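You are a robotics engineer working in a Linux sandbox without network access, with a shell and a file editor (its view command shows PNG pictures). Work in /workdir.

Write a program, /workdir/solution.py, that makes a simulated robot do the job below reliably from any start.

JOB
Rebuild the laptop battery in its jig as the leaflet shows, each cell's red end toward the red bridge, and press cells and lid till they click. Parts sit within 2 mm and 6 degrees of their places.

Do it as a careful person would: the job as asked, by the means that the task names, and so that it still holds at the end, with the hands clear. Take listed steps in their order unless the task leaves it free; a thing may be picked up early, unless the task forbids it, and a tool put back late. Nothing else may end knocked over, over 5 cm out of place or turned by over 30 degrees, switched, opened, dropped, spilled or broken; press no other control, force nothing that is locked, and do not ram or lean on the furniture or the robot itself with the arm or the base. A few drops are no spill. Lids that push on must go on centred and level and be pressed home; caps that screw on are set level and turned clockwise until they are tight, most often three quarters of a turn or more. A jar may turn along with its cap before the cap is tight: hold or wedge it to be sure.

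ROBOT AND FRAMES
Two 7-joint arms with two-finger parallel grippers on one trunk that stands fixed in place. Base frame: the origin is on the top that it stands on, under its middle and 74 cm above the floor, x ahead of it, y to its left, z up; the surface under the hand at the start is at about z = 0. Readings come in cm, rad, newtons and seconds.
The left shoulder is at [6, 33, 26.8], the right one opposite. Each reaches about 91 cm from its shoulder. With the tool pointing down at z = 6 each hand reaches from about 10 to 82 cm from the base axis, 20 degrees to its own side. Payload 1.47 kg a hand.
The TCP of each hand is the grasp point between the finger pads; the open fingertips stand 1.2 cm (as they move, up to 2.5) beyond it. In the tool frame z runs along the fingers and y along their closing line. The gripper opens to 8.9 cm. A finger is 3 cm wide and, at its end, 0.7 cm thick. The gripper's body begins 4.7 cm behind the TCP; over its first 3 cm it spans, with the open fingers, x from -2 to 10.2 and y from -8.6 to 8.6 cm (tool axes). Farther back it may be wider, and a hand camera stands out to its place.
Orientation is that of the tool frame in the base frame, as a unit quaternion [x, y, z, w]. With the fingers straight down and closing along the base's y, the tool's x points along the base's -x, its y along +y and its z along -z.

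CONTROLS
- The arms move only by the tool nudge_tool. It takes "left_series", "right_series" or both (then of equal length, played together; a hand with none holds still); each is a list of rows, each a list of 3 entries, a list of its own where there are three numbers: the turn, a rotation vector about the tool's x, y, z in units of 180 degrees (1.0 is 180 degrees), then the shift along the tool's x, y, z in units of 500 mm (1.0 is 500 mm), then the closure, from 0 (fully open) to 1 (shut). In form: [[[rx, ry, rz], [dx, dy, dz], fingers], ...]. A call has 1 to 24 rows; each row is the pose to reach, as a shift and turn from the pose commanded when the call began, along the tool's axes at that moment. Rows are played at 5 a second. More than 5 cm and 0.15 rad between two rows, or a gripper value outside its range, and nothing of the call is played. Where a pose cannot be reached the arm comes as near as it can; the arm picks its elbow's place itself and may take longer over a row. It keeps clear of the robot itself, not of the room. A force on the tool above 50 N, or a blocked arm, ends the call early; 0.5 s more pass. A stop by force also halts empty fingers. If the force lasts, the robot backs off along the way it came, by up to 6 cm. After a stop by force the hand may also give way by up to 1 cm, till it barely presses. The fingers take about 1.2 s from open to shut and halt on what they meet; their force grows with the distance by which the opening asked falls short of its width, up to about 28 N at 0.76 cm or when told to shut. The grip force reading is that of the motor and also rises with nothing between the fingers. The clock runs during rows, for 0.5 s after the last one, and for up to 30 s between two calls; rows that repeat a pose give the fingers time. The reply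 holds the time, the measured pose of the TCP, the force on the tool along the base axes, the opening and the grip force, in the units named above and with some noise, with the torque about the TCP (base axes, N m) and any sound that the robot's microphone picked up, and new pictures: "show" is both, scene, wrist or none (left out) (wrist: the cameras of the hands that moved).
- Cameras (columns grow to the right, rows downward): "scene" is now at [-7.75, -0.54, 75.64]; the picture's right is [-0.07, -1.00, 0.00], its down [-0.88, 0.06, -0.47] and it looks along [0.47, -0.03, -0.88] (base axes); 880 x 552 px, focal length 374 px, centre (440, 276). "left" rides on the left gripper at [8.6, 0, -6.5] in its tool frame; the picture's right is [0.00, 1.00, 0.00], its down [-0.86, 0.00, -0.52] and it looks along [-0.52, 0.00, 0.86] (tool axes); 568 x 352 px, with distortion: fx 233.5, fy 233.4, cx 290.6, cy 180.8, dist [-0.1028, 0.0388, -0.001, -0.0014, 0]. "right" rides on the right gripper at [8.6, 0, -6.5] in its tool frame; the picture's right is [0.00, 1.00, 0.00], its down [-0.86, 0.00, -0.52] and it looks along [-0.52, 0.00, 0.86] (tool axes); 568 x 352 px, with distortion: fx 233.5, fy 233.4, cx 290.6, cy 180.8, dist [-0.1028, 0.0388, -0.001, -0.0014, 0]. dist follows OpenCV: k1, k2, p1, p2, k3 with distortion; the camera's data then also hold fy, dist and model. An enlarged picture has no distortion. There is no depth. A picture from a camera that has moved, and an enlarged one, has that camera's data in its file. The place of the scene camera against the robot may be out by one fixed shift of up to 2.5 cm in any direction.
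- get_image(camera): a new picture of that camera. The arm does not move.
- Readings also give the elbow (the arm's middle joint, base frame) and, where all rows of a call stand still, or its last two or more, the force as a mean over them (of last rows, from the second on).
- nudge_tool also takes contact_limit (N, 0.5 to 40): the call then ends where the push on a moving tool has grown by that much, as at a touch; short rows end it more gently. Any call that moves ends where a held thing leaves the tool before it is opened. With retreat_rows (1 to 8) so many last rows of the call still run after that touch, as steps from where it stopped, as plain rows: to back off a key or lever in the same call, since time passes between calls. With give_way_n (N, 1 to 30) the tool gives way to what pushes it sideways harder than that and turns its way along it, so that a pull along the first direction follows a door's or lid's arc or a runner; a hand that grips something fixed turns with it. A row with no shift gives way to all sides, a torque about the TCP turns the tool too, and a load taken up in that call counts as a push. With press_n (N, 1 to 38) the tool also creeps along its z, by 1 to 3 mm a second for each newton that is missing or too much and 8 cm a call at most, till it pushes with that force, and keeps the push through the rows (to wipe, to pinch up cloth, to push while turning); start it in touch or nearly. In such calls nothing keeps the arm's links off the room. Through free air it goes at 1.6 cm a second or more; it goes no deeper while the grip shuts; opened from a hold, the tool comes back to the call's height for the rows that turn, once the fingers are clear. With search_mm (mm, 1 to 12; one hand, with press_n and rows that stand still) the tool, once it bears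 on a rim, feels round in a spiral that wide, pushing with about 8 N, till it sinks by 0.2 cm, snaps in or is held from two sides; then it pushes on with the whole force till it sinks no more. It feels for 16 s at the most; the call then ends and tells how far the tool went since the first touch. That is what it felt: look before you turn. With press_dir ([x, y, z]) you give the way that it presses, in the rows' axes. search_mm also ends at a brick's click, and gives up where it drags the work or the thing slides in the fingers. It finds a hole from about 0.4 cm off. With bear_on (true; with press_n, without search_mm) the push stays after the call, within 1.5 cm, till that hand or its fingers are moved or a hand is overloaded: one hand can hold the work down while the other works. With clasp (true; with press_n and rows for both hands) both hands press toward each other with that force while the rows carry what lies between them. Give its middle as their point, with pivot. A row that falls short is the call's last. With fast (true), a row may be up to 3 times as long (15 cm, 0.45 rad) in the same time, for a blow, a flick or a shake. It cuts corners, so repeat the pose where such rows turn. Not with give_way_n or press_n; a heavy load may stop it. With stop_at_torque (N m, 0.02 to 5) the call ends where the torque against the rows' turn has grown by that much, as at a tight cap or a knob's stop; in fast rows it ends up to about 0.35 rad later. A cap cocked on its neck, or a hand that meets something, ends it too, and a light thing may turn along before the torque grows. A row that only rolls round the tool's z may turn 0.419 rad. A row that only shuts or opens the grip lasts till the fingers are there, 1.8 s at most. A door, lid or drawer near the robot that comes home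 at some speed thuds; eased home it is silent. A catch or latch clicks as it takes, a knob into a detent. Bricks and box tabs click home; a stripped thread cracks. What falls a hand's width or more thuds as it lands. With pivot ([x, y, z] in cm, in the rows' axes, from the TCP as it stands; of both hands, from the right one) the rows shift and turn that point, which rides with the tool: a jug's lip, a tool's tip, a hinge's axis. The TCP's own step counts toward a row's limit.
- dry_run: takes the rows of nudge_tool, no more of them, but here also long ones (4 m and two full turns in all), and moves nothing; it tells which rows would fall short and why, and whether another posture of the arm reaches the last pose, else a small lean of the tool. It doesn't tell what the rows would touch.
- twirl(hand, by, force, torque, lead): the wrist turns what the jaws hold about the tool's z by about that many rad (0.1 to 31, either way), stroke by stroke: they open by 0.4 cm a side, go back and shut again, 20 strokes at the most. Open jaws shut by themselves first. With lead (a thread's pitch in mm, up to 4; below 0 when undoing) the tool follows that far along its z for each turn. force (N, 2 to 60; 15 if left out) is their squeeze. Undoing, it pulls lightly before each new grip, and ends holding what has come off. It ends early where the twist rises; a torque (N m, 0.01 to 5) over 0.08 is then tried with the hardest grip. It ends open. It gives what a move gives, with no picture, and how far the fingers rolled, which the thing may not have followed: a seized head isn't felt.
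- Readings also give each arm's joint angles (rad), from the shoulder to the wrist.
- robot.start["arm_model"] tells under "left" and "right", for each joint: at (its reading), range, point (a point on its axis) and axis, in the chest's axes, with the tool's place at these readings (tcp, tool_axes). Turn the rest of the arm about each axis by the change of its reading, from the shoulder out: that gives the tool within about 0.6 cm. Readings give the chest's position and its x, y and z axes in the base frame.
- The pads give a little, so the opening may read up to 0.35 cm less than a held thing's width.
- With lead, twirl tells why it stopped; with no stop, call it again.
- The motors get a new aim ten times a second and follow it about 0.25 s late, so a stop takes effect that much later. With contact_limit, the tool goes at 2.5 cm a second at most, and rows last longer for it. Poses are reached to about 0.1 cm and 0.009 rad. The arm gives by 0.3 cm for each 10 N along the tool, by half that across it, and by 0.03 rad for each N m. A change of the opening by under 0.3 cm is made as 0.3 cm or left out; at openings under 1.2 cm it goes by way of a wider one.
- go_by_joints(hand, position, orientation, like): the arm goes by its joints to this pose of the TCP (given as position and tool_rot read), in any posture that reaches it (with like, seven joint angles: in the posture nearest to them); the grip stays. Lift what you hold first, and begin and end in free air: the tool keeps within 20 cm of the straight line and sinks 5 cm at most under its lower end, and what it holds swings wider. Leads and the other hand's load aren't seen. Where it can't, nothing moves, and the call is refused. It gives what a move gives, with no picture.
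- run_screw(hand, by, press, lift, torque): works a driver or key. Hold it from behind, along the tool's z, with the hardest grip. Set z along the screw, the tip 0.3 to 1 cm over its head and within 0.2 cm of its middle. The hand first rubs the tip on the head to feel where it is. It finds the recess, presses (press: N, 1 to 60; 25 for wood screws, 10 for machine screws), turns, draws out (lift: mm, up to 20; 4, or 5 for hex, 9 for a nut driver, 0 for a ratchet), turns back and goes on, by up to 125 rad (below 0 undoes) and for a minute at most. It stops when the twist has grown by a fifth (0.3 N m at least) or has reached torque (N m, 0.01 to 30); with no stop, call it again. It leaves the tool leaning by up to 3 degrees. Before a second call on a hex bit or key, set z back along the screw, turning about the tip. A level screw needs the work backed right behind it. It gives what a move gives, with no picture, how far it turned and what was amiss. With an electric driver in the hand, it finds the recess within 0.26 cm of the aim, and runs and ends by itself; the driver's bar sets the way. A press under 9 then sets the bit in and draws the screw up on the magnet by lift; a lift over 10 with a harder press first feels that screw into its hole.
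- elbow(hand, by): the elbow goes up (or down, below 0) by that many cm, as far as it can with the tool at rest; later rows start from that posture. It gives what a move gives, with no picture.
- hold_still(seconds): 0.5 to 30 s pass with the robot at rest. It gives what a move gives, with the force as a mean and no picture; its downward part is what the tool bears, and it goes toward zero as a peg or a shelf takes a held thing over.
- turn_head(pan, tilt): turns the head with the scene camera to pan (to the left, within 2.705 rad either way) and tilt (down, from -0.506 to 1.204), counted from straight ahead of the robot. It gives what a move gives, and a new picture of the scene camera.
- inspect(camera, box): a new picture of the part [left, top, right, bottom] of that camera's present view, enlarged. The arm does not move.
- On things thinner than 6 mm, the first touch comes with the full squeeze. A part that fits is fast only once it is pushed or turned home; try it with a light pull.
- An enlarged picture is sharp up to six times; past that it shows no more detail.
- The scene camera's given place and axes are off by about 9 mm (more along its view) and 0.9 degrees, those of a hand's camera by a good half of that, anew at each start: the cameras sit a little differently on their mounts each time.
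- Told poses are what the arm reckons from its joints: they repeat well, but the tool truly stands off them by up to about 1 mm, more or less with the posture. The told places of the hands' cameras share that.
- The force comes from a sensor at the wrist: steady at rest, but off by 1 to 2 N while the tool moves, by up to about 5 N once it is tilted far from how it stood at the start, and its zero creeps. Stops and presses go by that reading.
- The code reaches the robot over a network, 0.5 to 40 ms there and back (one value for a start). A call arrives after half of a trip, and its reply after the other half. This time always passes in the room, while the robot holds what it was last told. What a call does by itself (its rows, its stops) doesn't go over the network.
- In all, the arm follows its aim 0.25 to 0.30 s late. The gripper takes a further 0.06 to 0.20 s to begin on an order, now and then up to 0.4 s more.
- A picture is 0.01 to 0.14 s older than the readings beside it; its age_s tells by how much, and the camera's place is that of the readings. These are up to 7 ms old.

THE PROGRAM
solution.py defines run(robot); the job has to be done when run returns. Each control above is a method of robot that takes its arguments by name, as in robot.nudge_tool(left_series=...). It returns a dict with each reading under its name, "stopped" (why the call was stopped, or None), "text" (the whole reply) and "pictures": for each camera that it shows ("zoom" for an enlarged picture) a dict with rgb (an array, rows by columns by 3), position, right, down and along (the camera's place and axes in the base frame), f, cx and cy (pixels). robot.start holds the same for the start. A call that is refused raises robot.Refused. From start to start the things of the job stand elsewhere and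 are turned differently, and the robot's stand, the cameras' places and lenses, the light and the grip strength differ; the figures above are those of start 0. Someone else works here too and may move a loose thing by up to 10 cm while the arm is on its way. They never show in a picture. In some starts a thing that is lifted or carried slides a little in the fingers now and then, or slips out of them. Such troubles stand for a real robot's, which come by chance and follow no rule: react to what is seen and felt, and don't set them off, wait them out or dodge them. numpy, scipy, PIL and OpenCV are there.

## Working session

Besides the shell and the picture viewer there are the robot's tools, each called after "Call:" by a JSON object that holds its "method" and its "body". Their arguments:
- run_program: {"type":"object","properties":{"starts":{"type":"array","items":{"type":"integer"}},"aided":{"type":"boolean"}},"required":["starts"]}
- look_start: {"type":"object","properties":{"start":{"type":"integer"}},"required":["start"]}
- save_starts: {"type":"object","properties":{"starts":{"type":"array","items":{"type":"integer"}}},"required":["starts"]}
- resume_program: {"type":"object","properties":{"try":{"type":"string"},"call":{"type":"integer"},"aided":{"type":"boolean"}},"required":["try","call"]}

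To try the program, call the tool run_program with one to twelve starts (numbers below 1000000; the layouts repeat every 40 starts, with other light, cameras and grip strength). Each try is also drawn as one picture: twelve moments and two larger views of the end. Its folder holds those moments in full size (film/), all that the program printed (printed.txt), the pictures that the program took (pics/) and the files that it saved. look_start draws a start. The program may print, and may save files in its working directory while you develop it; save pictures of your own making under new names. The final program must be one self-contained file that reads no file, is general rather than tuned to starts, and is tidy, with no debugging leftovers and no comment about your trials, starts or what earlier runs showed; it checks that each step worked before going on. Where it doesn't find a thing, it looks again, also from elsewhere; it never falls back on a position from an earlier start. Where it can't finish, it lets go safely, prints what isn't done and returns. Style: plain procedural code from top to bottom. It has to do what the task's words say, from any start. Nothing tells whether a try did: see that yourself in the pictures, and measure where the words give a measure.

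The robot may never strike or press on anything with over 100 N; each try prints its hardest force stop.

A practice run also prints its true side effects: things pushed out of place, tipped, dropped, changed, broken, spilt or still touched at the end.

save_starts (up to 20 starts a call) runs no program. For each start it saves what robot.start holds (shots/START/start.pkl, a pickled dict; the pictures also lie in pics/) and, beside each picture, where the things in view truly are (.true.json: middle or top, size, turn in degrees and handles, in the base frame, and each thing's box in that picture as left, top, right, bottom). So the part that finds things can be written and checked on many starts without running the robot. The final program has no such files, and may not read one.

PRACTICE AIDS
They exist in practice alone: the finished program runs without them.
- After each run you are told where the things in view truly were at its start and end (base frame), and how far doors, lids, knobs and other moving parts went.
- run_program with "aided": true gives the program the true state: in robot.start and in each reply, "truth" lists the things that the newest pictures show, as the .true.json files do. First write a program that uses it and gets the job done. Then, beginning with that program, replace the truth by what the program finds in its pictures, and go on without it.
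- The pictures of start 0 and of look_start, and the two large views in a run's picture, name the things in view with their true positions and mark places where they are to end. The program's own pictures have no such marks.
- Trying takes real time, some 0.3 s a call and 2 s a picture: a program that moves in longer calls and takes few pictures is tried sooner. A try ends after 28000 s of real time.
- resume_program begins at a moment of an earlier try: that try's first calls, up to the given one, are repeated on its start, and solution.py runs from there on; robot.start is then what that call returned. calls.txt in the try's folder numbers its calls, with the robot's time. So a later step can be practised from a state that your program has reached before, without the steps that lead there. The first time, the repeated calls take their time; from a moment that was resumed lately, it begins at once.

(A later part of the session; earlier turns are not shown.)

```bash
cd /workdir && cat src/c_arm.py
```

```text
# ---------------------------------------------------------------- the arms

SIDE = {'left': 1, 'right': -1}
OTHER = {'left': 'right', 'right': 'left'}
UPPER, FORE, WRIST = np.array([[5.25, 0, 29.3], [-7.75, 0, 34.25], [-7.6, 0, 24.68]])
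FLIP = np.diag([-1., -1, 1])
LOWEST, HIGHEST = np.array([[-2.8, -1.8, -2.8, .5, -2.8, .05, -2.75], [2.8, 1.8, 2.8, 3, 2.8, 2.8, 2.75]])
RAISED = np.array([0, -.6, 0, 2.3, 0, 1.45])
OPEN = 8.9
# Balls that cover an arm: link, x, outward y and z in the link's axes, radius.
BALLS = np.array([
    (0, 0, 0, -8, 5), (0, 0, 2, 0, 5), (1, 0, -8, 0, 5), (1, 0, -8, 8, 5), (1, 0, -7, 14, 5), (1, 0, 0, 16, 5),
    (2, 0, 0, 22, 5.5), (2, 5.25, -2, 29.3, 5.5), (3, 0, 8.5, 0, 6), (3, -4.25, 8, 5.7, 6), (3, -7.75, 6, 9.7, 6),
    (3, -7.75, 0, 14.7, 5.5), (4, 0, 0, -11.5, 5), (4, 0, -6, -6.5, 4.5), (4, 0, -6, 0, 4.5), (5, 0, 0, 0, 4.5),
    (5, -7.6, 0, -3.5, 4.5), (5, -7.6, 0, 2.5, 4.5), (6, 0, 0, -14, 4.5), (6, 0, 2.3, -8.5, 3.7),
    (6, 0, -2.3, -8.5, 3.7), (6, 8.6, 0, -7.5, 2.8), (6, 6.5, 0, -12, 2.5)])
POSTS = np.array([(0, 0, z, 5) for z in range(0, 75, 6)] + [(6, y, z, 5) for y in (-33, 33) for z in (0, 5, 10, 15)])


def call(control, **arguments):
    reply = getattr(now.robot, control)(**arguments)
    now.readings.update(reply)
    now.clicks += sum(line.startswith('heard') and ('snap' in line or 'click' in line) for line in reply['text'].splitlines())
    return reply


def tool(hand):
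    return frame(now.readings[hand + '_position'], Rotation.from_quat(now.readings[hand + '_tool_rot']).as_matrix())


def joints(hand):
    return np.array(now.readings[hand + '_joint angles'], float)


def gap(hand):
    return now.readings[hand + '_finger_gap']


def tip(opening):
    """How far the fingertips stand beyond the TCP."""
    return np.sqrt(5.5 ** 2 - (opening / 2 - .9) ** 2) - 3


def spins(axis, angles):
    return Rotation.from_rotvec(np.outer(angles, np.eye(3)['xyz'.index(axis)])).as_matrix()


def links(hand, q):
    """Axes and origins of the seven links for many postures. The last link is the tool."""
    axes, total = [], np.eye(3)
    for index, angles in enumerate(np.atleast_2d(q).T):
        total = total @ (spins('y', angles) if index % 2 else spins('z', -SIDE[hand] * angles))
        axes.append(total)
    axes[6] = axes[6] @ FLIP
    shoulder = np.tile([6, 33 * SIDE[hand], 26.8], (len(total), 1))
    elbow = shoulder + axes[2] @ UPPER
    wrist = elbow + axes[3] @ FORE
    return np.stack(axes, 1), np.stack([shoulder] * 3 + [elbow, wrist, wrist, wrist + axes[5] @ WRIST], 1)


def postures(hand, pose):
    """Joint angles that reach a pose, one set for each of many angles of the last joint."""
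    q7 = np.arange(LOWEST[6] + .01, HIGHEST[6], .03)
    sixth = pose[:3, :3] @ FLIP @ spins('z', -q7)
    span = pose[:3, 3] - sixth @ WRIST - (6, 33 * SIDE[hand], 26.8)
    found = []
    with np.errstate(invalid='ignore', divide='ignore'):
        bend = np.arccos(((span ** 2).sum(1) - UPPER @ UPPER - FORE @ FORE) / (2 * norm(UPPER) * norm(FORE)))
        q4 = np.nan_to_num(bend + np.arctan2(UPPER[0], UPPER[2]) - np.arctan2(FORE[0], FORE[2]))
        local = spins('y', -q4) @ UPPER + FORE
        across, along = (span * sixth[:, :, 0]).sum(1), (span * sixth[:, :, 2]).sum(1)
        for branch, sign in product((1, -1), (1, -1)):
            angle = np.arctan2(across, along) + branch * np.arccos(local[:, 2] / np.hypot(across, along))
            z = np.sin(angle)[:, None] * sixth[:, :, 0] + np.cos(angle)[:, None] * sixth[:, :, 2]
            x = (span - local[:, 2:] * z) / local[:, :1]
            fourth = np.stack([x, np.cross(z, x), z], -1)
            third, rest = fourth @ spins('y', -q4), fourth.transpose(0, 2, 1) @ sixth
            found.append(np.c_[np.arctan2(sign * third[:, 1, 2], sign * third[:, 0, 2]), sign * np.arccos(third[:, 2, 2]),
                               np.arctan2(sign * third[:, 2, 1], -sign * third[:, 2, 0]), q4,
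                               np.arctan2(-rest[:, 0, 1], rest[:, 1, 1]), np.arctan2(-rest[:, 2, 0], rest[:, 2, 2]), q7])
        q = np.vstack(found) * np.resize([-SIDE[hand], 1], 7)
        return q[((q > LOWEST) & (q < HIGHEST)).all(1)]


def balls(hand, q, opening):
    """Centres and radii of the balls that cover the arm, the fingers and what they hold."""
    table = np.r_[BALLS * (1, 1, SIDE[hand], 1, 1),
                  [(6, 0, side * (opening / 2 + 2), -3.5, 2.2) for side in (1, -1)],
                  [(6, side * now.load[hand], 0, 1, 2 if now.load[hand] else 0) for side in (1, -1)],
                  [(6, 0, side * opening / 2, tip(opening) - 1.4, 1.4) for side in (1, -1)]]
    axes, origins = links(hand, q)
    link = table[:, 0].astype(int)
    return origins[:, link] + np.einsum('nbij,bj->nbi', axes[:, link], table[:, 1:4]), table[:, 4]


def clearance(hand, q, opening, low=False, alone=False):
    """The least distance of the arm from the room, the other arm and what lies on the bench.

    With low, the fingers are free to go down among the things; with alone, the other arm will make way.
    """
    centres, radii = balls(hand, q, opening)
    others, other_radii = balls(OTHER[hand], joints(OTHER[hand]), gap(OTHER[hand]))
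    fixed = POSTS if alone else np.r_[POSTS, np.c_[others[0], other_radii]]
    apart = norm(centres[:, 8:, None] - fixed[:, :3], axis=3) - fixed[:, 3]
    x, y, z = np.moveaxis(centres, -1, 0)
    foot, right, left = now.leaflet
    room = np.min([now.wall - y, now.back - x, z - (2 if low else 3),
                   np.max([.93 * (foot + .4 * z - x), right - y, y - left, z - 27], 0)], 0)
    room[:, 8:] = np.minimum(room[:, 8:], apart.min(2))
    room[:, 15:] = np.minimum(room[:, 15:], (norm(centres[:, 15:, None] - centres[:, None, :6], axis=3) - radii[:6]).min(2))
    return (room - radii)[:, :-4 if low else None].min(1)


def best_posture(hand, pose, opening, low=False, alone=False, like=None):
    """The easiest posture for a pose and how awkward it is; infinitely so if there is none."""
    q = postures(hand, pose)
    if not len(q):
        return None, np.inf
    near_limit = np.maximum(.3 - np.minimum(q - LOWEST, HIGHEST - q), 0)
    cost = q ** 2 @ (.3, 0, 1, 0, 1, 0, 0) + 15 * (near_limit ** 2).sum(1) + .05 * ((q - joints(hand)) ** 2).sum(1)
    if like is not None:
        cost = 4 * ((q - like) ** 2).sum(1)
    best = np.argsort(cost)[:50]
    room = clearance(hand, q[best], opening, low, alone)
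    cost = cost[best] + np.where(room < 0, np.inf, .3 * np.maximum(3 - room, 0) ** 2)
    return q[best[cost.argmin()]], cost.min()


def routes(hand, goal):
    """Clear ways to a posture, in short legs: straight if it can be, else higher up, else by some detour."""
    lifts = [(share, np.zeros(6)) for share in (0, .3, .6, 1)]
    lifts += [(1, swerve) for swerve in np.random.default_rng(0).normal(size=(100, 6)) * .4]
    for share, swerve in lifts:
        start = joints(hand)
        vias = [np.r_[q[:6] + share * (RAISED + swerve - q[:6]), q[6]] for q in (start, goal)] if share else []
        legs = list(zip([start] + vias, vias + [goal]))
        needed = min(2.5, clearance(hand, [start, goal], gap(hand)).min() - .5)
        if clearance(hand, np.vstack([np.linspace(a, b, 25) for a, b in legs]), gap(hand)).min() > needed:
            yield np.vstack([np.linspace(a, b, 2 + int(max(abs(b - a)[:6].max() / .9, abs(b - a)[6] / 3)))[1:] for a, b in legs])


def go(hand, q):
    axes, origins = links(hand, q)
    reply = call('go_by_joints', hand=hand, position=origins[0, 6].tolist(), like=q.tolist(),
                 orientation=Rotation.from_matrix(axes[0, 6]).as_quat().tolist())
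    now.aimed[hand] = tool(hand) if reply['stopped'] else frame(origins[0, 6], axes[0, 6])
    if reply['stopped']:
        raise Trouble(f'the {hand} arm was {reply["stopped"]}')


def travel(hand, pose, like=None):
    """A long move by the joints, from free air to free air."""
    goal, cost = best_posture(hand, pose, gap(hand), like=like)
    for way in islice(routes(hand, goal), 4 if cost < np.inf else 0):
        try:
            for q in way:
                go(hand, q)
            return
        except now.robot.Refused:
            pass
    raise Trouble(f'the {hand} arm has no clear way')


def move(hand, pose, opening=None, stride=3., rest=0, **options):
    """A short straight move, in rows of at most stride cm, with the fingers at the given opening."""
    if opening is not None:
        now.closure[hand] = float(np.clip(1 - opening / OPEN, 0, 1))
    start = now.aimed[hand]
    step = between(start, pose)
    count = int(min(max(norm(step[:3]) / stride, norm(step[3:]) / .13) + 1, 24 - rest))
    parts = np.r_[np.arange(1, count + 1) / count, np.ones(rest)]
    rows = [[(part * step[3:] / np.pi).tolist(), (part * step[:3] / 50).tolist(), now.closure[hand]] for part in parts]
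    reply = call('nudge_tool', **{hand + '_series': rows}, **options)
    if reply['stopped']:
        done = between(start, tool(hand))[:3] @ step[:3] / max(step[:3] @ step[:3], 1e-6)
        pose = start @ twist(np.clip(done, 0, 1) * step)
    now.aimed[hand] = pose if norm(between(pose, tool(hand))[:3]) < 1.5 else tool(hand)
    return reply


def grip(hand, opening):
    """Sets the fingers; an opening of 0 squeezes."""
    now.closure[hand] = float(np.clip(1 - opening / OPEN, 0, 1))
    return call('nudge_tool', **{hand + '_series': [[[0, 0, 0], [0, 0, 0], now.closure[hand]]] * 2})


def rise(hand):
    """Takes the hand straight up into free air."""
    if tool(hand)[2, 3] < 10.5:
        move(hand, shift(0, 0, 11 - now.aimed[hand][2, 3]) @ now.aimed[hand])


def park(hand):
    """Takes the arm out of the other's way and out of the head camera's view."""
    pose = shift(33, 31 * SIDE[hand], 30) @ turn('z', 90 * SIDE[hand]) @ DOWN
    if norm(between(pose, tool(hand))) > .5:
        rise(hand)
        travel(hand, pose)


def easiest(hand, choices, low=False):
    """Of (pose, penalty) pairs, the index of the one that suits the arm best, and its cost."""
    costs = [best_posture(hand, pose, gap(hand), low)[1] + penalty for pose, penalty in choices]
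    return int(np.argmin(costs)), min(costs)
```

```bash
cd /workdir && cat src/d_see.py
```

```text
# ---------------------------------------------------------------- seeing

def likeness(rgb, colour):
    """How much each pixel has the colour, from 0 to 1. Ratios of channels keep shadows out of it."""
    r, g, b = np.moveaxis(np.log(rgb + 6), -1, 0)
    value, low, high = {
        'green': (g - np.maximum(r, b), .03, .25),
        'red': (r - np.maximum(g, b) - np.maximum(g - b - .2, 0), .38, .68),
        'pink': (r - np.maximum(g, b), .05, .35),
        'yellow': (g - b - 2 * np.maximum(r - g - .3, 0) - 2 * np.maximum(g - r, 0), .25, .6),
        'orange': (np.minimum(r - g, g - b), .15, .45),
        'blue': (b - g, .17, .37),
        'white': (g - 2 * np.maximum(abs(r - g) - .1, 0) - 2 * np.maximum(b - g - .05, 0), 3.9, 5.4),
        'cream': (np.minimum(g, 5) + 5 * np.minimum(g - b, .14) - 4 * np.maximum(abs(r - g) - .06, 0), 4.45, 5.65),
        'grey': (-np.hypot(r - g, b - g), -.3, -.1),
        'mat': (np.minimum(b - r, 4 * (b - g)), .1, .3),
    }[colour]
    return np.clip((value - low) / (high - low), 0, 1)


def project(view, points):
    """Pixels of points that are given in the camera's axes."""
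    return view.f * points[..., :2] / np.maximum(points[..., 2:], .1) + view.centre


def sample(view, pixels):
    return cv2.remap(view.rgb, pixels.astype(np.float32), None, cv2.INTER_LINEAR, borderMode=cv2.BORDER_REPLICATE)


def hidden(view, points, covers):
    """Which points lie behind one of the covers: (pose, boxes)."""
    behind = np.zeros(len(points), bool)
    for pose, boxes in covers:
        low, high = np.min(boxes, 1)[:, None] - .04, np.max(boxes, 1)[:, None] + .04
        eye = put(inv(pose), view.pose[:3, 3])
        rays = put(inv(pose), points) - eye + 1e-9
        near, far = np.sort([(low - eye) / rays, (high - eye) / rays], 0)
        behind |= ((near.max(2) < far.min(2)) & (near.max(2) < 1) & (far.min(2) > 0)).any(0)
    return behind


def outline(view, corners):
    """Points all round a convex piece as the camera sees it, with the outward direction in the picture."""
    pixels = project(view, corners)
    first = cv2.convexHull(pixels.astype(np.float32), returnPoints=False).ravel()
    second = np.roll(first, -1)
    counts = np.ceil(norm(corners[second] - corners[first], axis=1) / .2 - .01).astype(int)
    counts = np.maximum(counts, np.minimum(3, norm(pixels[second] - pixels[first], axis=1) // 4).astype(int))
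    first, second = np.repeat(first, counts), np.repeat(second, counts)
    part = np.concatenate([(np.arange(n) + 1) / (n + 1) for n in counts])[:, None]
    return corners[first] * (1 - part) + corners[second] * part, unit(pixels[second] - pixels[first])[:, ::-1] * (1, -1)


def edges(view, shape, pose, reach, covers):
    """Looks for the colour's edge within reach of each visible outline point.

    Gives the points in the camera's axes, the normals of the planes of sight through the edges,
    and whether an edge was there at all.
    """
    found = []
    for colour, corners in shape:
        points, out = outline(view, put(inv(view.pose) @ pose, corners))
        pixels = project(view, points)
        inside = ((pixels > 3) & (pixels < np.array(view.rgb.shape[1::-1]) - 4)).all(1) & (points[:, 2] > 1)
        keep = inside & ~hidden(view, put(view.pose, points), covers)
        if not keep.any():
            continue
        points, out, pixels = points[keep], out[keep], pixels[keep]
        span = max(reach * view.f / points[:, 2].mean(), 2.5)
        pitch = max(span / 16, .8)
        steps = pitch * np.arange(-np.ceil(span / pitch) - 4, np.ceil(span / pitch) + 5)
        rgb = sample(view, pixels[:, None] + out[:, None] * steps[:, None])
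        drop = cv2.filter2D(likeness(rgb, colour), -1, np.array([[1, 1, .5, 0, -.5, -1, -1]]) / 2.5)[:, 4:-4]
        best = (drop * (1 - .4 * abs(steps[4:-4]) / span)).argmax(1)
        rows, window = np.arange(len(best))[:, None], best[:, None] + np.arange(1, 8)
        change = ((rgb[rows, window + 1] - rgb[rows, window - 1]) ** 2).sum(2) * np.hanning(11)[2:-2] + 1e-6
        offset = (change ** 2 * steps[window]).sum(1) / (change ** 2).sum(1)
        slope = (((pixels - view.centre) * out).sum(1) + offset) / view.f
        found.append(np.c_[points, unit(np.c_[out, -slope]), drop[rows[:, 0], best] > .28])
    found = np.vstack(found + [np.zeros((0, 7))])
    return found[:, :3], found[:, 3:6], found[:, 6]


def fit(views, shape, guess, slack, reaches=(.6, .4, .25, .15, .1, .1), covers=(), mount=None):
    """Moves a shape until its outlines lie on the colour edges of the pictures.

    slack tells how far the guess may be out: three lengths and three angles in the thing's axes.
    Gives the pose and the share of the outline that is confirmed. With a mount (the camera's pose
    in the tool), that is adjusted too, in place.
    """
    pose, share = guess, 0
    stiffness = .05 / np.r_[slack, [1] * 3 + [.02] * 3 if mount is not None else [1e-6] * 6]
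    for reach in reaches:
        slopes, misses, weights, grains = [], [], [], []
        for view in views:
            points, normals, there = edges(view, shape, pose, reach, list(covers) + view.covers)
            to_thing = inv(pose) @ view.pose
            turned = normals @ to_thing[:3, :3].T
            slopes.append(np.c_[turned, np.cross(put(to_thing, points), turned), -normals, -np.cross(points, normals)])
            misses.append((points * normals).sum(1))
            grains.append(points[:, 2] / view.f)
            weights.append(there)
        slopes, misses, weights, grains = map(np.concatenate, (slopes, misses, weights, grains))
        if weights.sum() < 8:
            return guess, 0
        step, strayed = np.zeros(12), np.r_[between(guess, pose), np.zeros(6)]
        for scale in (1, .5, .25, .15):
            trust = weights / (1 + ((misses + slopes @ step) / np.maximum(scale * reach, grains / 2)) ** 2) ** 2
            step = -np.linalg.solve(slopes.T * trust @ slopes + np.diag(stiffness ** 2),
                                    slopes.T * trust @ misses + stiffness ** 2 * strayed)
        pose = pose @ twist(step[:6])
        share = np.mean(weights * (abs(misses + slopes @ step) < np.maximum(.06, 1.2 * grains)))
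        if mount is not None:
            mount[:] = mount @ twist(step[6:])
            for view in views:
                view.pose = view.tool @ mount
    return pose, share
```

```bash
cd /workdir && cat src/e_look.py src/f_bench.py
```

```text
def camera_pose(picture):
    axes = np.array([picture['right'], picture['down'], picture['along']], float).T
    return frame(picture['position'], Rotation.from_matrix(axes).as_matrix())


def fingers(pose, opening):
    """The fingers of a tool as a cover."""
    end = tip(opening)
    return pose, [box(xs, side * (opening / 2 + np.array(ys)), zs) for side in (1, -1)
                  for xs, ys, zs in (((-1.5, 1.5), (.03, .75), (-3, end)), ((-1.5, 1.5), (.3, 1.6), (-5, end - 1.7)))]


def look(camera, points):
    """An enlarged picture that shows the points, with the camera's place corrected."""
    lens = now.lens[camera]
    carrier = now.head if camera == 'scene' else tool(camera)
    seen = put(inv(carrier @ now.mount[camera]), points)
    slopes = np.clip(seen[:, :2] / np.maximum(seen[:, 2:], .1), -1.3, 1.3)
    pixels = lens.centre + lens.f * slopes * (1 + lens.bulge * (slopes ** 2).sum(1, keepdims=True))
    low, high = np.clip([pixels.min(0), pixels.max(0)], 0, lens.size)
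    half = lens.size / 2 * np.clip(((high - low) / lens.size).max(), 1 / 6, .99)
    middle = np.clip((low + high) / 2, half, lens.size - half)
    picture = call('inspect', camera=camera, box=[int(x) for x in np.r_[middle - half, middle + half]])['pictures']['zoom']
    carrier = frame(carrier[:3, 3], (camera_pose(picture) @ inv(lens.mount))[:3, :3])
    return Record(rgb=cv2.GaussianBlur(picture['rgb'].astype(np.float32), (0, 0), .7) * lens.balance,
                  tool=carrier, pose=carrier @ now.mount[camera],
                  f=picture['f'], centre=np.array([picture['cx'], picture['cy']]) - .5,
                  covers=[] if camera == 'scene' else [fingers(carrier, gap(camera))])


def aim(hand, target, distance, yaw, lean=0):
    """The tool pose from which the hand's camera looks at a target. With a lean of 31 it looks straight down."""
    attitude = turn('z', yaw) @ turn('y', lean) @ DOWN
    return shift(*(target - put(attitude @ now.mount[hand], (0, 0, distance)))) @ attitude


def overlook(hand, target, distance, across=None):
    """Brings the hand's camera over a target: straight above it, or off to one side along across."""
    choices = []
    for lean, yaw in product((30, 5, -20), range(0, 360, 30)):
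        pose = aim(hand, target, distance, yaw, lean)
        offset = put(pose, now.mount[hand][:3, 3])[:2] - target[:2]
        choices.append((pose, norm(offset) / 3 if across is None else abs(abs(offset @ across) - 10)))
    rise(hand)
    if gap(hand) < OPEN - .5:
        grip(hand, OPEN)
    travel(hand, choices[easiest(hand, choices)[0]][0])


def ground(view, pixels, height):
    """Where the lines of sight through pixels meet a level plane."""
    rays = np.c_[(pixels - view.centre) / view.f, np.ones(len(pixels))] @ view.pose[:3, :3].T
    return view.pose[:3, 3] + rays * (height - view.pose[2, 3]) / np.minimum(rays[:, 2:], -.01)


def level(pose):
    return shift(*pose[:3, 3]) @ turn('z', heading(pose[:3, 0]))


def patches(view, colour, corners):
    """Where on the bench a picture shows patches of about the colour and size of a piece."""
    _, _, stats, centres = cv2.connectedComponentsWithStats((likeness(view.rgb, colour) > .5).astype(np.uint8))
    places = ground(view, centres[1:], 1.7)
    grains = put(inv(view.pose), places)[:, 2] / view.f
    sizes = np.hypot(stats[1:, 2], stats[1:, 3]) * grains / norm(np.ptp(corners, axis=0))
    areas = stats[1:, 4] * grains ** 2 / np.ptp(corners, axis=0).max()
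    return places[(sizes > .5) & (sizes < 1.8) & (areas > .12) & (abs(places[:, :2] - (30, 0)) < (40, 68)).all(1)]


def spot(views, part):
    """Where the first picture shows such a part: (share of its outline confirmed in all, pose), the surest first."""
    view, (colour, key) = views[0], part.shape[-1]
    yaws = np.array([turn('z', yaw) for yaw in range(0, 360, 4)])
    found = []
    for place in patches(view, colour, key):
        fits = []
        for rest in part.rests:
            guesses = shift(*place) @ yaws @ turn('y', rest) @ shift(*-key.mean(0))
            seen, score = inv(view.pose) @ guesses, 0
            for tint, corners in part.shape:
                probes = np.vstack([corners.mean(0) + (corners - corners.mean(0)) * (a, b, .3) for a, b in ((.8, .3), (.3, .8))])
                pixels = project(view, probes @ seen[:, :3, :3].transpose(0, 2, 1) + seen[:, None, :3, 3])
                score = score + likeness(sample(view, pixels), tint).mean(1)
            best = (score + np.roll(score, 1) + np.roll(score, -1)).argmax()
            for guess in guesses[[best, best - len(yaws) // 2]]:
                pose, share = fit(views, part.shape, guess, part.slack, (1, .6, .4, .25, .15))
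                fits.append((share, pose))
        found.append(max(fits, key=lambda pair: pair[0]))
    return sorted(found, key=lambda pair: -pair[0])


# ---------------------------------------------------------------- getting to know the bench

BENCH = box((0, 80), (-65, 70), [0])


def begin(robot):
    now.robot, now.readings = robot, dict(robot.start)
    now.clicks, now.done, now.places, now.holding = 0, [], {}, None
    now.closure = {hand: float(np.clip(1 - gap(hand) / OPEN, 0, 1)) for hand in SIDE}
    now.aimed = {hand: tool(hand) for hand in SIDE}
    now.load = {hand: 0 for hand in SIDE}
    now.head = camera_pose(robot.start['pictures']['scene'])
    now.lens, now.mount = {}, {}
    for camera, picture in robot.start['pictures'].items():
        now.mount[camera] = inv(now.head if camera == 'scene' else tool(camera)) @ camera_pose(picture)
        now.lens[camera] = Record(mount=now.mount[camera].copy(), f=picture['f'], bulge=.8 * picture.get('dist', [0])[0],
                                  centre=np.array([picture['cx'], picture['cy']]), balance=np.ones(3, np.float32),
                                  size=np.array(picture['rgb'].shape[1::-1]))
    rgb = robot.start['pictures']['scene']['rgb']
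    balance_colours('scene', rgb[(rgb[..., 1] > 150) & (rgb.max(2) < 245)])


def measure_room(view, margin):
    """The walls stand at the mat's edges, and the leaflet where the mat is hidden short of its far edge."""
    mat = cv2.morphologyEx((likeness(view.rgb, 'mat') > .5).astype(np.uint8), cv2.MORPH_OPEN, np.ones((5, 5)))
    _, labels, stats, _ = cv2.connectedComponentsWithStats(mat)
    x, y, _ = ground(view, np.argwhere((mat > 0) & (stats[labels, 4] > mat.sum() / 30))[:, ::-1], 0).T
    now.wall, now.back = np.percentile(y, 99.9) - margin, np.percentile(x, 99.9) - margin
    strips = np.arange(y.min(), y.max() - 1)
    ends = np.array([x[abs(y - strip) < .7].max(initial=0) for strip in strips])
    feet = np.arange(now.back - 35, now.back - 8, .25)
    foot = np.median(ends[abs(ends - feet[(abs(ends - feet[:, None]) < 1.2).sum(1).argmax()]) < 1.2])
    covered = strips[cv2.medianBlur((abs(ends - foot) < 1.8).astype(np.uint8), 13).ravel() > 0]
    covered = covered[abs(covered - np.median(covered)) < 26]
    now.leaflet = (foot - margin, covered.min() - margin, covered.max() + margin)


def balance_colours(camera, greys):
    """Takes the colour cast out of a camera's pictures, given pixels that are truly grey or white."""
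    now.lens[camera].balance *= np.median((greys[:, 1:2] + 1.) / (greys + 1.), 0)


def plate_pixels(view, jig):
    plate = put(inv(view.pose) @ jig, box(np.linspace(-13, 13, 27), (-4.4, 4.4), [1.4]))
    rgb = sample(view, project(view, plate)[None])[0]
    return rgb[np.argsort(rgb[:, 1])[10:35]]


def covers(jig):
    """The shell's walls and the parts in it, which hide some of what lies behind them."""
    return [(jig, WALLS)] + [(jig @ seat, [bounds(part, -.08)]) for part, seat in now.done]


def sight_jig(camera, area):
    """Finds the jig by the clamps at its ends; the marks in the shell tell which way round it is."""
    view = look(camera, area)
    guesses = [shift(*(a + b)[:2] / 2, 0) @ turn('z', heading(a - b))
               for a, b in permutations(patches(view, *CLAMPS[-1]), 2) if abs(norm(a - b) - 26.1) < 1.8]
    fits = [fit([view], JIG.shape, guess, (2, 2, 2, 1e-4, 1e-4, .1), (1, .6, .4, .25, .15, .1), covers(guess))
            for guess in guesses if not now.done or guess[:3, 0] @ now.jig[:3, 0] > 0]
    pose, share = max(fits, key=lambda pair: pair[1], default=(None, 0))
    if share < .3:
        raise Trouble(f'the {camera} camera does not see the jig')
    return view, pose


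def calibrate(hand):
    """Finds the jig, and how the camera sits on the hand, from views with the hand turned and shifted."""
    views = []
    for along, yaw, distance in ((0, 180, 30), (-7, 180, 22), (7, 180, 22), (0, 90, 26), (0, 0, 24)):
        travel(hand, aim(hand, put(now.jig, (along, 0, 1.6)), distance, yaw * SIDE[hand]))
        if views:
            views.append(look(hand, put(now.jig, bounds(JIG, 1.5))))
        else:
            view, pose = sight_jig(hand, put(now.jig, bounds(JIG, 6)))
            balance_colours(hand, plate_pixels(view, pose))
            views, now.jig = [view], level(pose)
    for reaches in ((1.5, 1, 1, .6, .4), (.4, .25, .15, .1, .1)):
        guess = shift(0, 0, -now.jig[2, 3]) @ level(now.jig)
        now.jig, share = fit(views, JIG.shape, guess, (2, 2, .002, 1e-4, 1e-4, .1), reaches, covers(guess), now.mount[hand])
    if share < .5:
        raise Trouble(f'the {hand} camera could not be calibrated')
    park(hand)


def get_bearings():
    """Finds the room and the jig, and brings the three cameras into agreement."""
    measure_room(look('scene', BENCH), 3)
    for hand in SIDE:
        park(hand)
    view, seen = sight_jig('scene', box((10, 50), (-35, 30), [0]))
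    balance_colours('scene', plate_pixels(view, seen))
    now.jig = level(seen)
    for hand in SIDE:
        calibrate(hand)
    now.mount['scene'] = inv(now.head) @ now.jig @ inv(level(seen)) @ view.pose
    measure_room(look('scene', BENCH), .3)


def is_loose(part, pose, view):
    """Whether what a picture shows at a pose lies on the bench, and is not a part that is already fitted."""
    (x, y, z), (foot, right, left), eye = pose[:3, 3], now.leaflet, view.pose[:3, 3]
    on_bench = y < now.wall and x < (foot + 1 if right < y < left else now.back) and -1.5 < z < 7
    seats = [put(now.jig, seat[:3, 3]) for kind, seat in now.done if kind is part]
    return on_bench and all(norm(np.cross(unit(pose[:3, 3] - eye), seat - eye)) > 1.2 for seat in seats)


def loose_ones(part, view, least):
    return [(share, pose) for share, pose in spot([view], part) if share > least and is_loose(part, pose, view)]


def survey(parts):
    """Notes where the head camera sees each kind of part."""
    for hand in SIDE:
        park(hand)
    views = [look('scene', box(xs, ys, [0])) for xs in ((2, 36), (27, 62)) for ys in ((-56, 4), (-4, 56))]
    for part in parts:
        places = now.places[part.name] = []
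        for _, pose in sorted((pair for view in views for pair in loose_ones(part, view, .3)), key=lambda pair: -pair[0]):
            if all(norm(pose[:2, 3] - place[:2]) > 1.5 for place in places):
                places.append(np.r_[pose[:2, 3], 1.5])


def places_to_look(part):
    """First where the part was seen, then where the head camera sees it now, then all over the mat."""
    for fresh in (False, True):
        if fresh:
            survey({kind.name: kind for kind, _ in STEPS[len(now.done):]}.values())
        while now.places.get(part.name):
            yield now.places[part.name].pop(0)
    start = (20, 40, 0) if part is CELL else (35, -20, 0)
    yield from sorted(box((17, 33, 47), np.arange(now.wall - 12, -50, -17), [1.5]), key=lambda place: norm(place - start))


def hand_for(place):
    """The hand that can point down on a place most easily, whichever way it has to be turned."""
    def effort(hand):
        poses = [shift(*place[:2], 5) @ turn('z', yaw) @ DOWN for yaw in range(0, 360, 45)]
        costs = np.reshape([best_posture(hand, pose, 3, low=True, alone=True)[1] for pose in poses], (2, -1))
        return np.minimum(costs.min(0), 20).mean() + norm(place[:2] - (6, 33 * SIDE[hand])) / 20
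    return min(SIDE, key=effort)


def make_way(hand, place):
    """Parks the other arm if it is near where this one is to work."""
    centres, _ = balls(OTHER[hand], joints(OTHER[hand]), OPEN)
    if norm(centres[0, 8:, :2] - place[:2], axis=1).min() < 24 or place[1] * SIDE[hand] < 0:
        park(OTHER[hand])


def refine(part, pose, views):
    """A part's pose from several pictures, each of which has to bear it out."""
    hiding = [(pose, [part.holder])] if hasattr(part, 'holder') and pose[2, 2] > .8 else []
    pose, _ = fit(views, part.shape, pose, part.slack, covers=hiding)
    if min(fit([view], part.shape, pose, [.03] * 3 + [.005] * 3, [.15], hiding)[1] for view in views) < .4:
        raise Trouble(f'the {part.name} is not where it was seen')
    return pose


def sight_loose(part, place):
    """Looks for a part at a place, from above and from the side. Gives the hand that looked, the pose and the pictures."""
    distance, margin = (30, 14) if part is LID else (23, 6)
    for _ in range(3):
        hand = hand_for(place)
        make_way(hand, place)
        overlook(hand, place, distance)
        for extent in (margin, 15):
            view = look(hand, place + box((-extent, extent), (-extent, extent), [0]))
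            poses = [pose for _, pose in loose_ones(part, view, .5)]
            if poses:
                break
        else:
            break
        pose = min(poses, key=lambda pose: norm(pose[:3, 3] - place))
        place, last = np.r_[pose[:2, 3], 1.5], place
        if norm(place[:2] - last[:2]) < 3.5:
            length = pose[:2, np.ptp(bounds(part), axis=0).argmax()]
            overlook(hand, place, distance, unit(length[::-1] * (1, -1)))
            views = [view, look(hand, put(pose, bounds(part, 2)))]
            return hand, refine(part, pose, views), views
    raise Trouble(f'no {part.name} is there')


def find(part):
    for place in places_to_look(part):
        try:
            return sight_loose(part, place)
        except Trouble:
            pass
    raise Trouble(f'no {part.name} is to be seen')
```

```bash
cd /workdir && cat src/g_take.py
```

```text
# ---------------------------------------------------------------- picking up

def lean_of(pose):
    return np.degrees(np.arccos(np.clip(-pose[2, 2], -1, 1)))


def opening_for(grip_faces):
    return max(grip_faces.width + (.7 if grip_faces.width < 4 else 1.1), 1.4)


def bite(grip_faces, held):
    """How long a stretch of face lies between the pads, and how deep, when the part has this pose in the tool."""
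    x, _, z = put(held, grip_faces.points).T
    depths = tip(grip_faces.width) - z
    under = (abs(x) < 1.4) & (depths > .12)
    return (np.hypot(np.ptp(x[under]), np.ptp(z[under])), depths[under].max()) if under.any() else (0, 0)


def soles(grip_faces):
    """Points on the ends of the open fingers, counted from the middle between them."""
    half = opening_for(grip_faces) / 2
    return box(np.linspace(-1.6, 1.6, 11), np.outer((-1, 1), half + np.array([0, .35, .7])).ravel(), [0])


def clutter(view, points):
    """How strong the edges are that a picture from above shows at these points."""
    logs = np.log(view.rgb + 10)
    strength = np.hypot(cv2.Sobel(logs, -1, 1, 0), cv2.Sobel(logs, -1, 0, 1)).max(2) * view.f / 1600
    return sample(Record(rgb=np.minimum(strength, .3)), project(view, put(inv(view.pose), points)))


def holds(part, pose, view):
    """The ways to take a part: straight, deep and in the middle if it can be, and clear of what lies beside it."""
    floor = min(put(pose, corners)[:, 2].min() for _, corners in part.shape)
    pitches = [turn('y', angle) @ DOWN @ turn('z', flip) for angle in range(0, 360, 15) for flip in (0, 180)]
    found = []
    for pair, twin, pitch in product(part.grips, part.twins if part is CELL else part.twins[:1], pitches):
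        attitude = pair.axes @ pitch
        lean, turned = lean_of(pose @ twin @ attitude), lean_of(attitude)
        if lean > 62 or (turned > 46 if pair.final else turned > 1 if part is CELL else turned < 80):
            continue
        for aside in (0, .55, -.55, 1.1, -1.1, 1.65, -1.65):
            tips = attitude @ shift(aside, 0, 0)
            room = put(pose @ twin @ tips, soles(pair))[:, 2].min() - floor - (.2 if pair.final else .05)
            depth = room / np.cos(np.radians(lean))
            depth = min(depth, (put(tips, soles(pair))[:, 2].min() - pair.lowest) / np.cos(np.radians(turned)) if pair.final else .6)
            held = inv(tips @ shift(0, 0, depth - tip(pair.width)))
            length, deep = bite(pair, held)
            if length > .45:
                cost = (lean / 25) ** 2 + ((turned / 20) ** 2 if pair.final else 3) + .4 * abs(aside) + 2 / length + .3 / deep
                found.append(Record(cost=cost, faces=pair, twin=twin, held=held, target=pose @ twin @ inv(held),
                                    soles=put(pose @ twin @ tips @ shift(0, 0, depth), soles(pair))))
    for hold, edges_under in zip(found, clutter(view, np.array([hold.soles for hold in found]).reshape(-1, 66, 3))):
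        hold.cost += 40 * edges_under.mean()
    return found


def risk(hold, blocks):
    """What a hold costs for going where fingers have met something. A block is points and the odds of each."""
    total = 0
    for points, odds in blocks:
        apart = hold.soles[:, None] - points
        under = ((norm(apart[..., :2], axis=2) < .45) & (apart[..., 2] < 0)).any(0)
        total -= 3 * np.log(1.02 - odds @ under)
    return total


def seat_pose(hand, part, held, seat):
    """Which of its like turns the held part is to have in its seat, and what that costs the arm."""
    twins = [twin for twin in part.twins if lean_of(now.jig @ seat @ twin @ inv(held)) < 50]
    poses = [shift(0, 0, .5) @ now.jig @ seat @ twin @ inv(held) for twin in twins]
    if not twins:
        return None, np.inf
    index, cost = easiest(hand, [(pose, lean_of(pose) / 2 if part is CELL else 0) for pose in poses], low=True)
    return twins[index], cost


def choose_hold(hand, part, pose, view, blocks):
    """The best hold that the arm can reach."""
    ways, best = holds(part, pose, view), Record(cost=np.inf)
    for hold in ways:
        hold.cost += risk(hold, blocks)
    for hold in sorted(ways, key=lambda hold: hold.cost):
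        if hold.cost > best.cost:
            break
        opening = opening_for(hold.faces)
        hold.posture, effort = best_posture(hand, hold.target, opening, low=True)
        hold.cost += effort / 2
        if hold.cost < best.cost and best_posture(hand, hold.target @ shift(0, 0, -6.5), opening, like=hold.posture)[1] < 5:
            best = hold
    if best.cost == np.inf:
        raise Trouble(f'the {hand} hand has no way to take the {part.name}')
    return best


def has_hold(hand, grip_faces):
    return max(grip_faces.width - .4, grip_faces.width / 2) < gap(hand) < grip_faces.width + .25


def close_in(hand, part, pose, views, hold):
    """Stands over a hold, looks again and gives the part's pose from all the pictures."""
    grip(hand, opening_for(hold.faces))
    travel(hand, hold.target @ shift(0, 0, -6.5), like=hold.posture)
    return refine(part, pose, views + [look(hand, put(pose, bounds(part, 1)))])


def reach_in(hand, pose, hold):
    """Goes down on a hold. Tells whether the fingers got deep enough."""
    target = pose @ hold.twin @ inv(hold.held)
    move(hand, target @ shift(0, 0, -3.5), contact_limit=5)
    if move(hand, target, stride=.2, contact_limit=3)['stopped']:
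        move(hand, now.aimed[hand] @ shift(0, 0, tip(gap(hand)) - tip(hold.faces.width) - .05))
    return bite(hold.faces, inv(tool(hand)) @ pose @ hold.twin)[0] > min(.6 * bite(hold.faces, hold.held)[0], 1)


def grasp(hand, part, pose, hold):
    """Shuts the fingers on a part and gives the record of what is then held."""
    holding = Record(hand=hand, part=part, faces=hold.faces, held=inv(tool(hand)) @ pose @ hold.twin,
                     attitude=frame(axes=tool(hand)[:3, :3]))
    grip(hand, 0)
    if not has_hold(hand, hold.faces):
        grip(hand, opening_for(hold.faces))
        move(hand, now.aimed[hand] @ shift(0, 0, -6.5))
        raise Trouble(f'the fingers missed the {part.name}')
    now.load[hand] = 11 if part is LID else 0
    return holding


def pick_up(part):
    """Finds a loose part and lifts it."""
    hand, pose, views = find(part)
    now.places[part.name].append(np.r_[pose[:2, 3], 1.5])
    blocks = []
    for _ in range(10):
        hold = choose_hold(hand, part, pose, views[0], blocks)
        pose = close_in(hand, part, pose, views, hold)
        if reach_in(hand, pose, hold):
            now.places[part.name].pop()
            now.holding = grasp(hand, part, pose, hold)
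            carry(move, shift(0, 0, 2) @ now.aimed[hand], stride=.5)
            carry(move, shift(0, 0, 3) @ now.aimed[hand] @ shift(0, 0, -3))
            return
        points = put(tool(hand) @ shift(0, 0, tip(hold.faces.width)), soles(hold.faces))
        odds = clutter(views[0], points[None])[0] + .01
        blocks.append((points, odds / odds.sum()))
        move(hand, hold.target @ shift(0, 0, -6.5))
    raise Trouble(f'the fingers cannot get at the {part.name}')


def carry(motion, pose, **options):
    """Moves the hand that holds the part, and makes sure that the part is still there."""
    hand, part = now.holding.hand, now.holding.part
    try:
        return motion(hand, pose, **options)
    finally:
        if not has_hold(hand, now.holding.faces):
            now.places[part.name].insert(0, np.r_[tool(hand)[:2, 3], 1.5])
            raise Trouble(f'the {part.name} slipped out')


def let_go():
    hand = now.holding.hand
    grip(hand, opening_for(now.holding.faces))
    now.holding, now.load[hand] = None, 0


def hand_over():
    """Shows a part that is held by its ends to the other hand, which takes it as the jig needs it."""
    giver, part, held = now.holding.hand, now.holding.part, now.holding.held
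    taker, pair = OTHER[giver], part.grips[0]
    park(taker)
    grip(taker, opening_for(pair))
    taken = [inv(pair.axes @ DOWN @ turn('z', flip) @ shift(0, 0, -pair.lowest - tip(pair.width))) for flip in (0, 180)]
    poses = [shift(33, 0, 18) @ turn('z', yaw) @ turn('y', tilt) for yaw in range(0, 360, 30) for tilt in range(-90, 91, 30)]
    poses = [pose for pose in poses if lean_of(pose @ inv(held)) < 105 and (pose @ inv(held))[1, 2] * SIDE[giver] < 0]
    costs = [easiest(taker, [(pose @ inv(way) @ shift(0, 0, -3), lean_of(pose @ inv(way)) / 30) for way in taken]) for pose in poses]
    index, _ = easiest(giver, [(pose @ inv(held), cost) for pose, (_, cost) in zip(poses, costs)])
    pose, way = poses[index], taken[costs[index][0]]
    carry(travel, pose @ inv(held))
    views = [look(giver, put(pose, bounds(part, 1)))]
    hold = Record(faces=pair, twin=np.eye(4), held=way, target=pose @ inv(way), posture=None)
    pose = close_in(taker, part, pose, views, hold)
    if not reach_in(taker, pose, hold):
        raise Trouble(f'the other hand cannot get at the {part.name}')
    holding = grasp(taker, part, pose, hold)
    let_go()
    now.holding = holding
    move(giver, now.aimed[giver] @ shift(0, 0, -8))
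    park(giver)


def put_down():
    """Lays what is still held on a bare piece of the mat, tilted as it was found."""
    hand, part = now.holding.hand, now.holding.part
    if has_hold(hand, now.holding.faces):
        rise(hand)
        park(OTHER[hand])
        view, choices = look('scene', BENCH), []
        for x, y, yaw in product((0, 7, -7), (11, -10.5), range(0, 360, 30)):
            pose = shift(*put(now.jig, (x, y, 11))) @ turn('z', yaw) @ now.holding.attitude
            under = put(pose @ now.holding.held, bounds(part, 2) * np.linspace(0, 1, 8)[:, None, None]).reshape(-1, 3) * (1, 1, 0)
            bare = likeness(sample(view, project(view, put(inv(view.pose), under))[None]), 'mat').mean()
            choices.append((pose, 50 * (1 - bare)))
        carry(travel, choices[easiest(hand, choices)[0]][0])
        lowest = min(put(now.aimed[hand] @ now.holding.held, corners)[:, 2].min() for _, corners in part.shape)
        carry(move, shift(0, 0, 1.5 - lowest) @ now.aimed[hand], contact_limit=4)
        carry(move, shift(0, 0, -2.2) @ now.aimed[hand], stride=.12, contact_limit=2)
        now.places[part.name].insert(0, put(tool(hand), now.holding.held[:3, 3]))
    let_go()
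    rise(hand)
```

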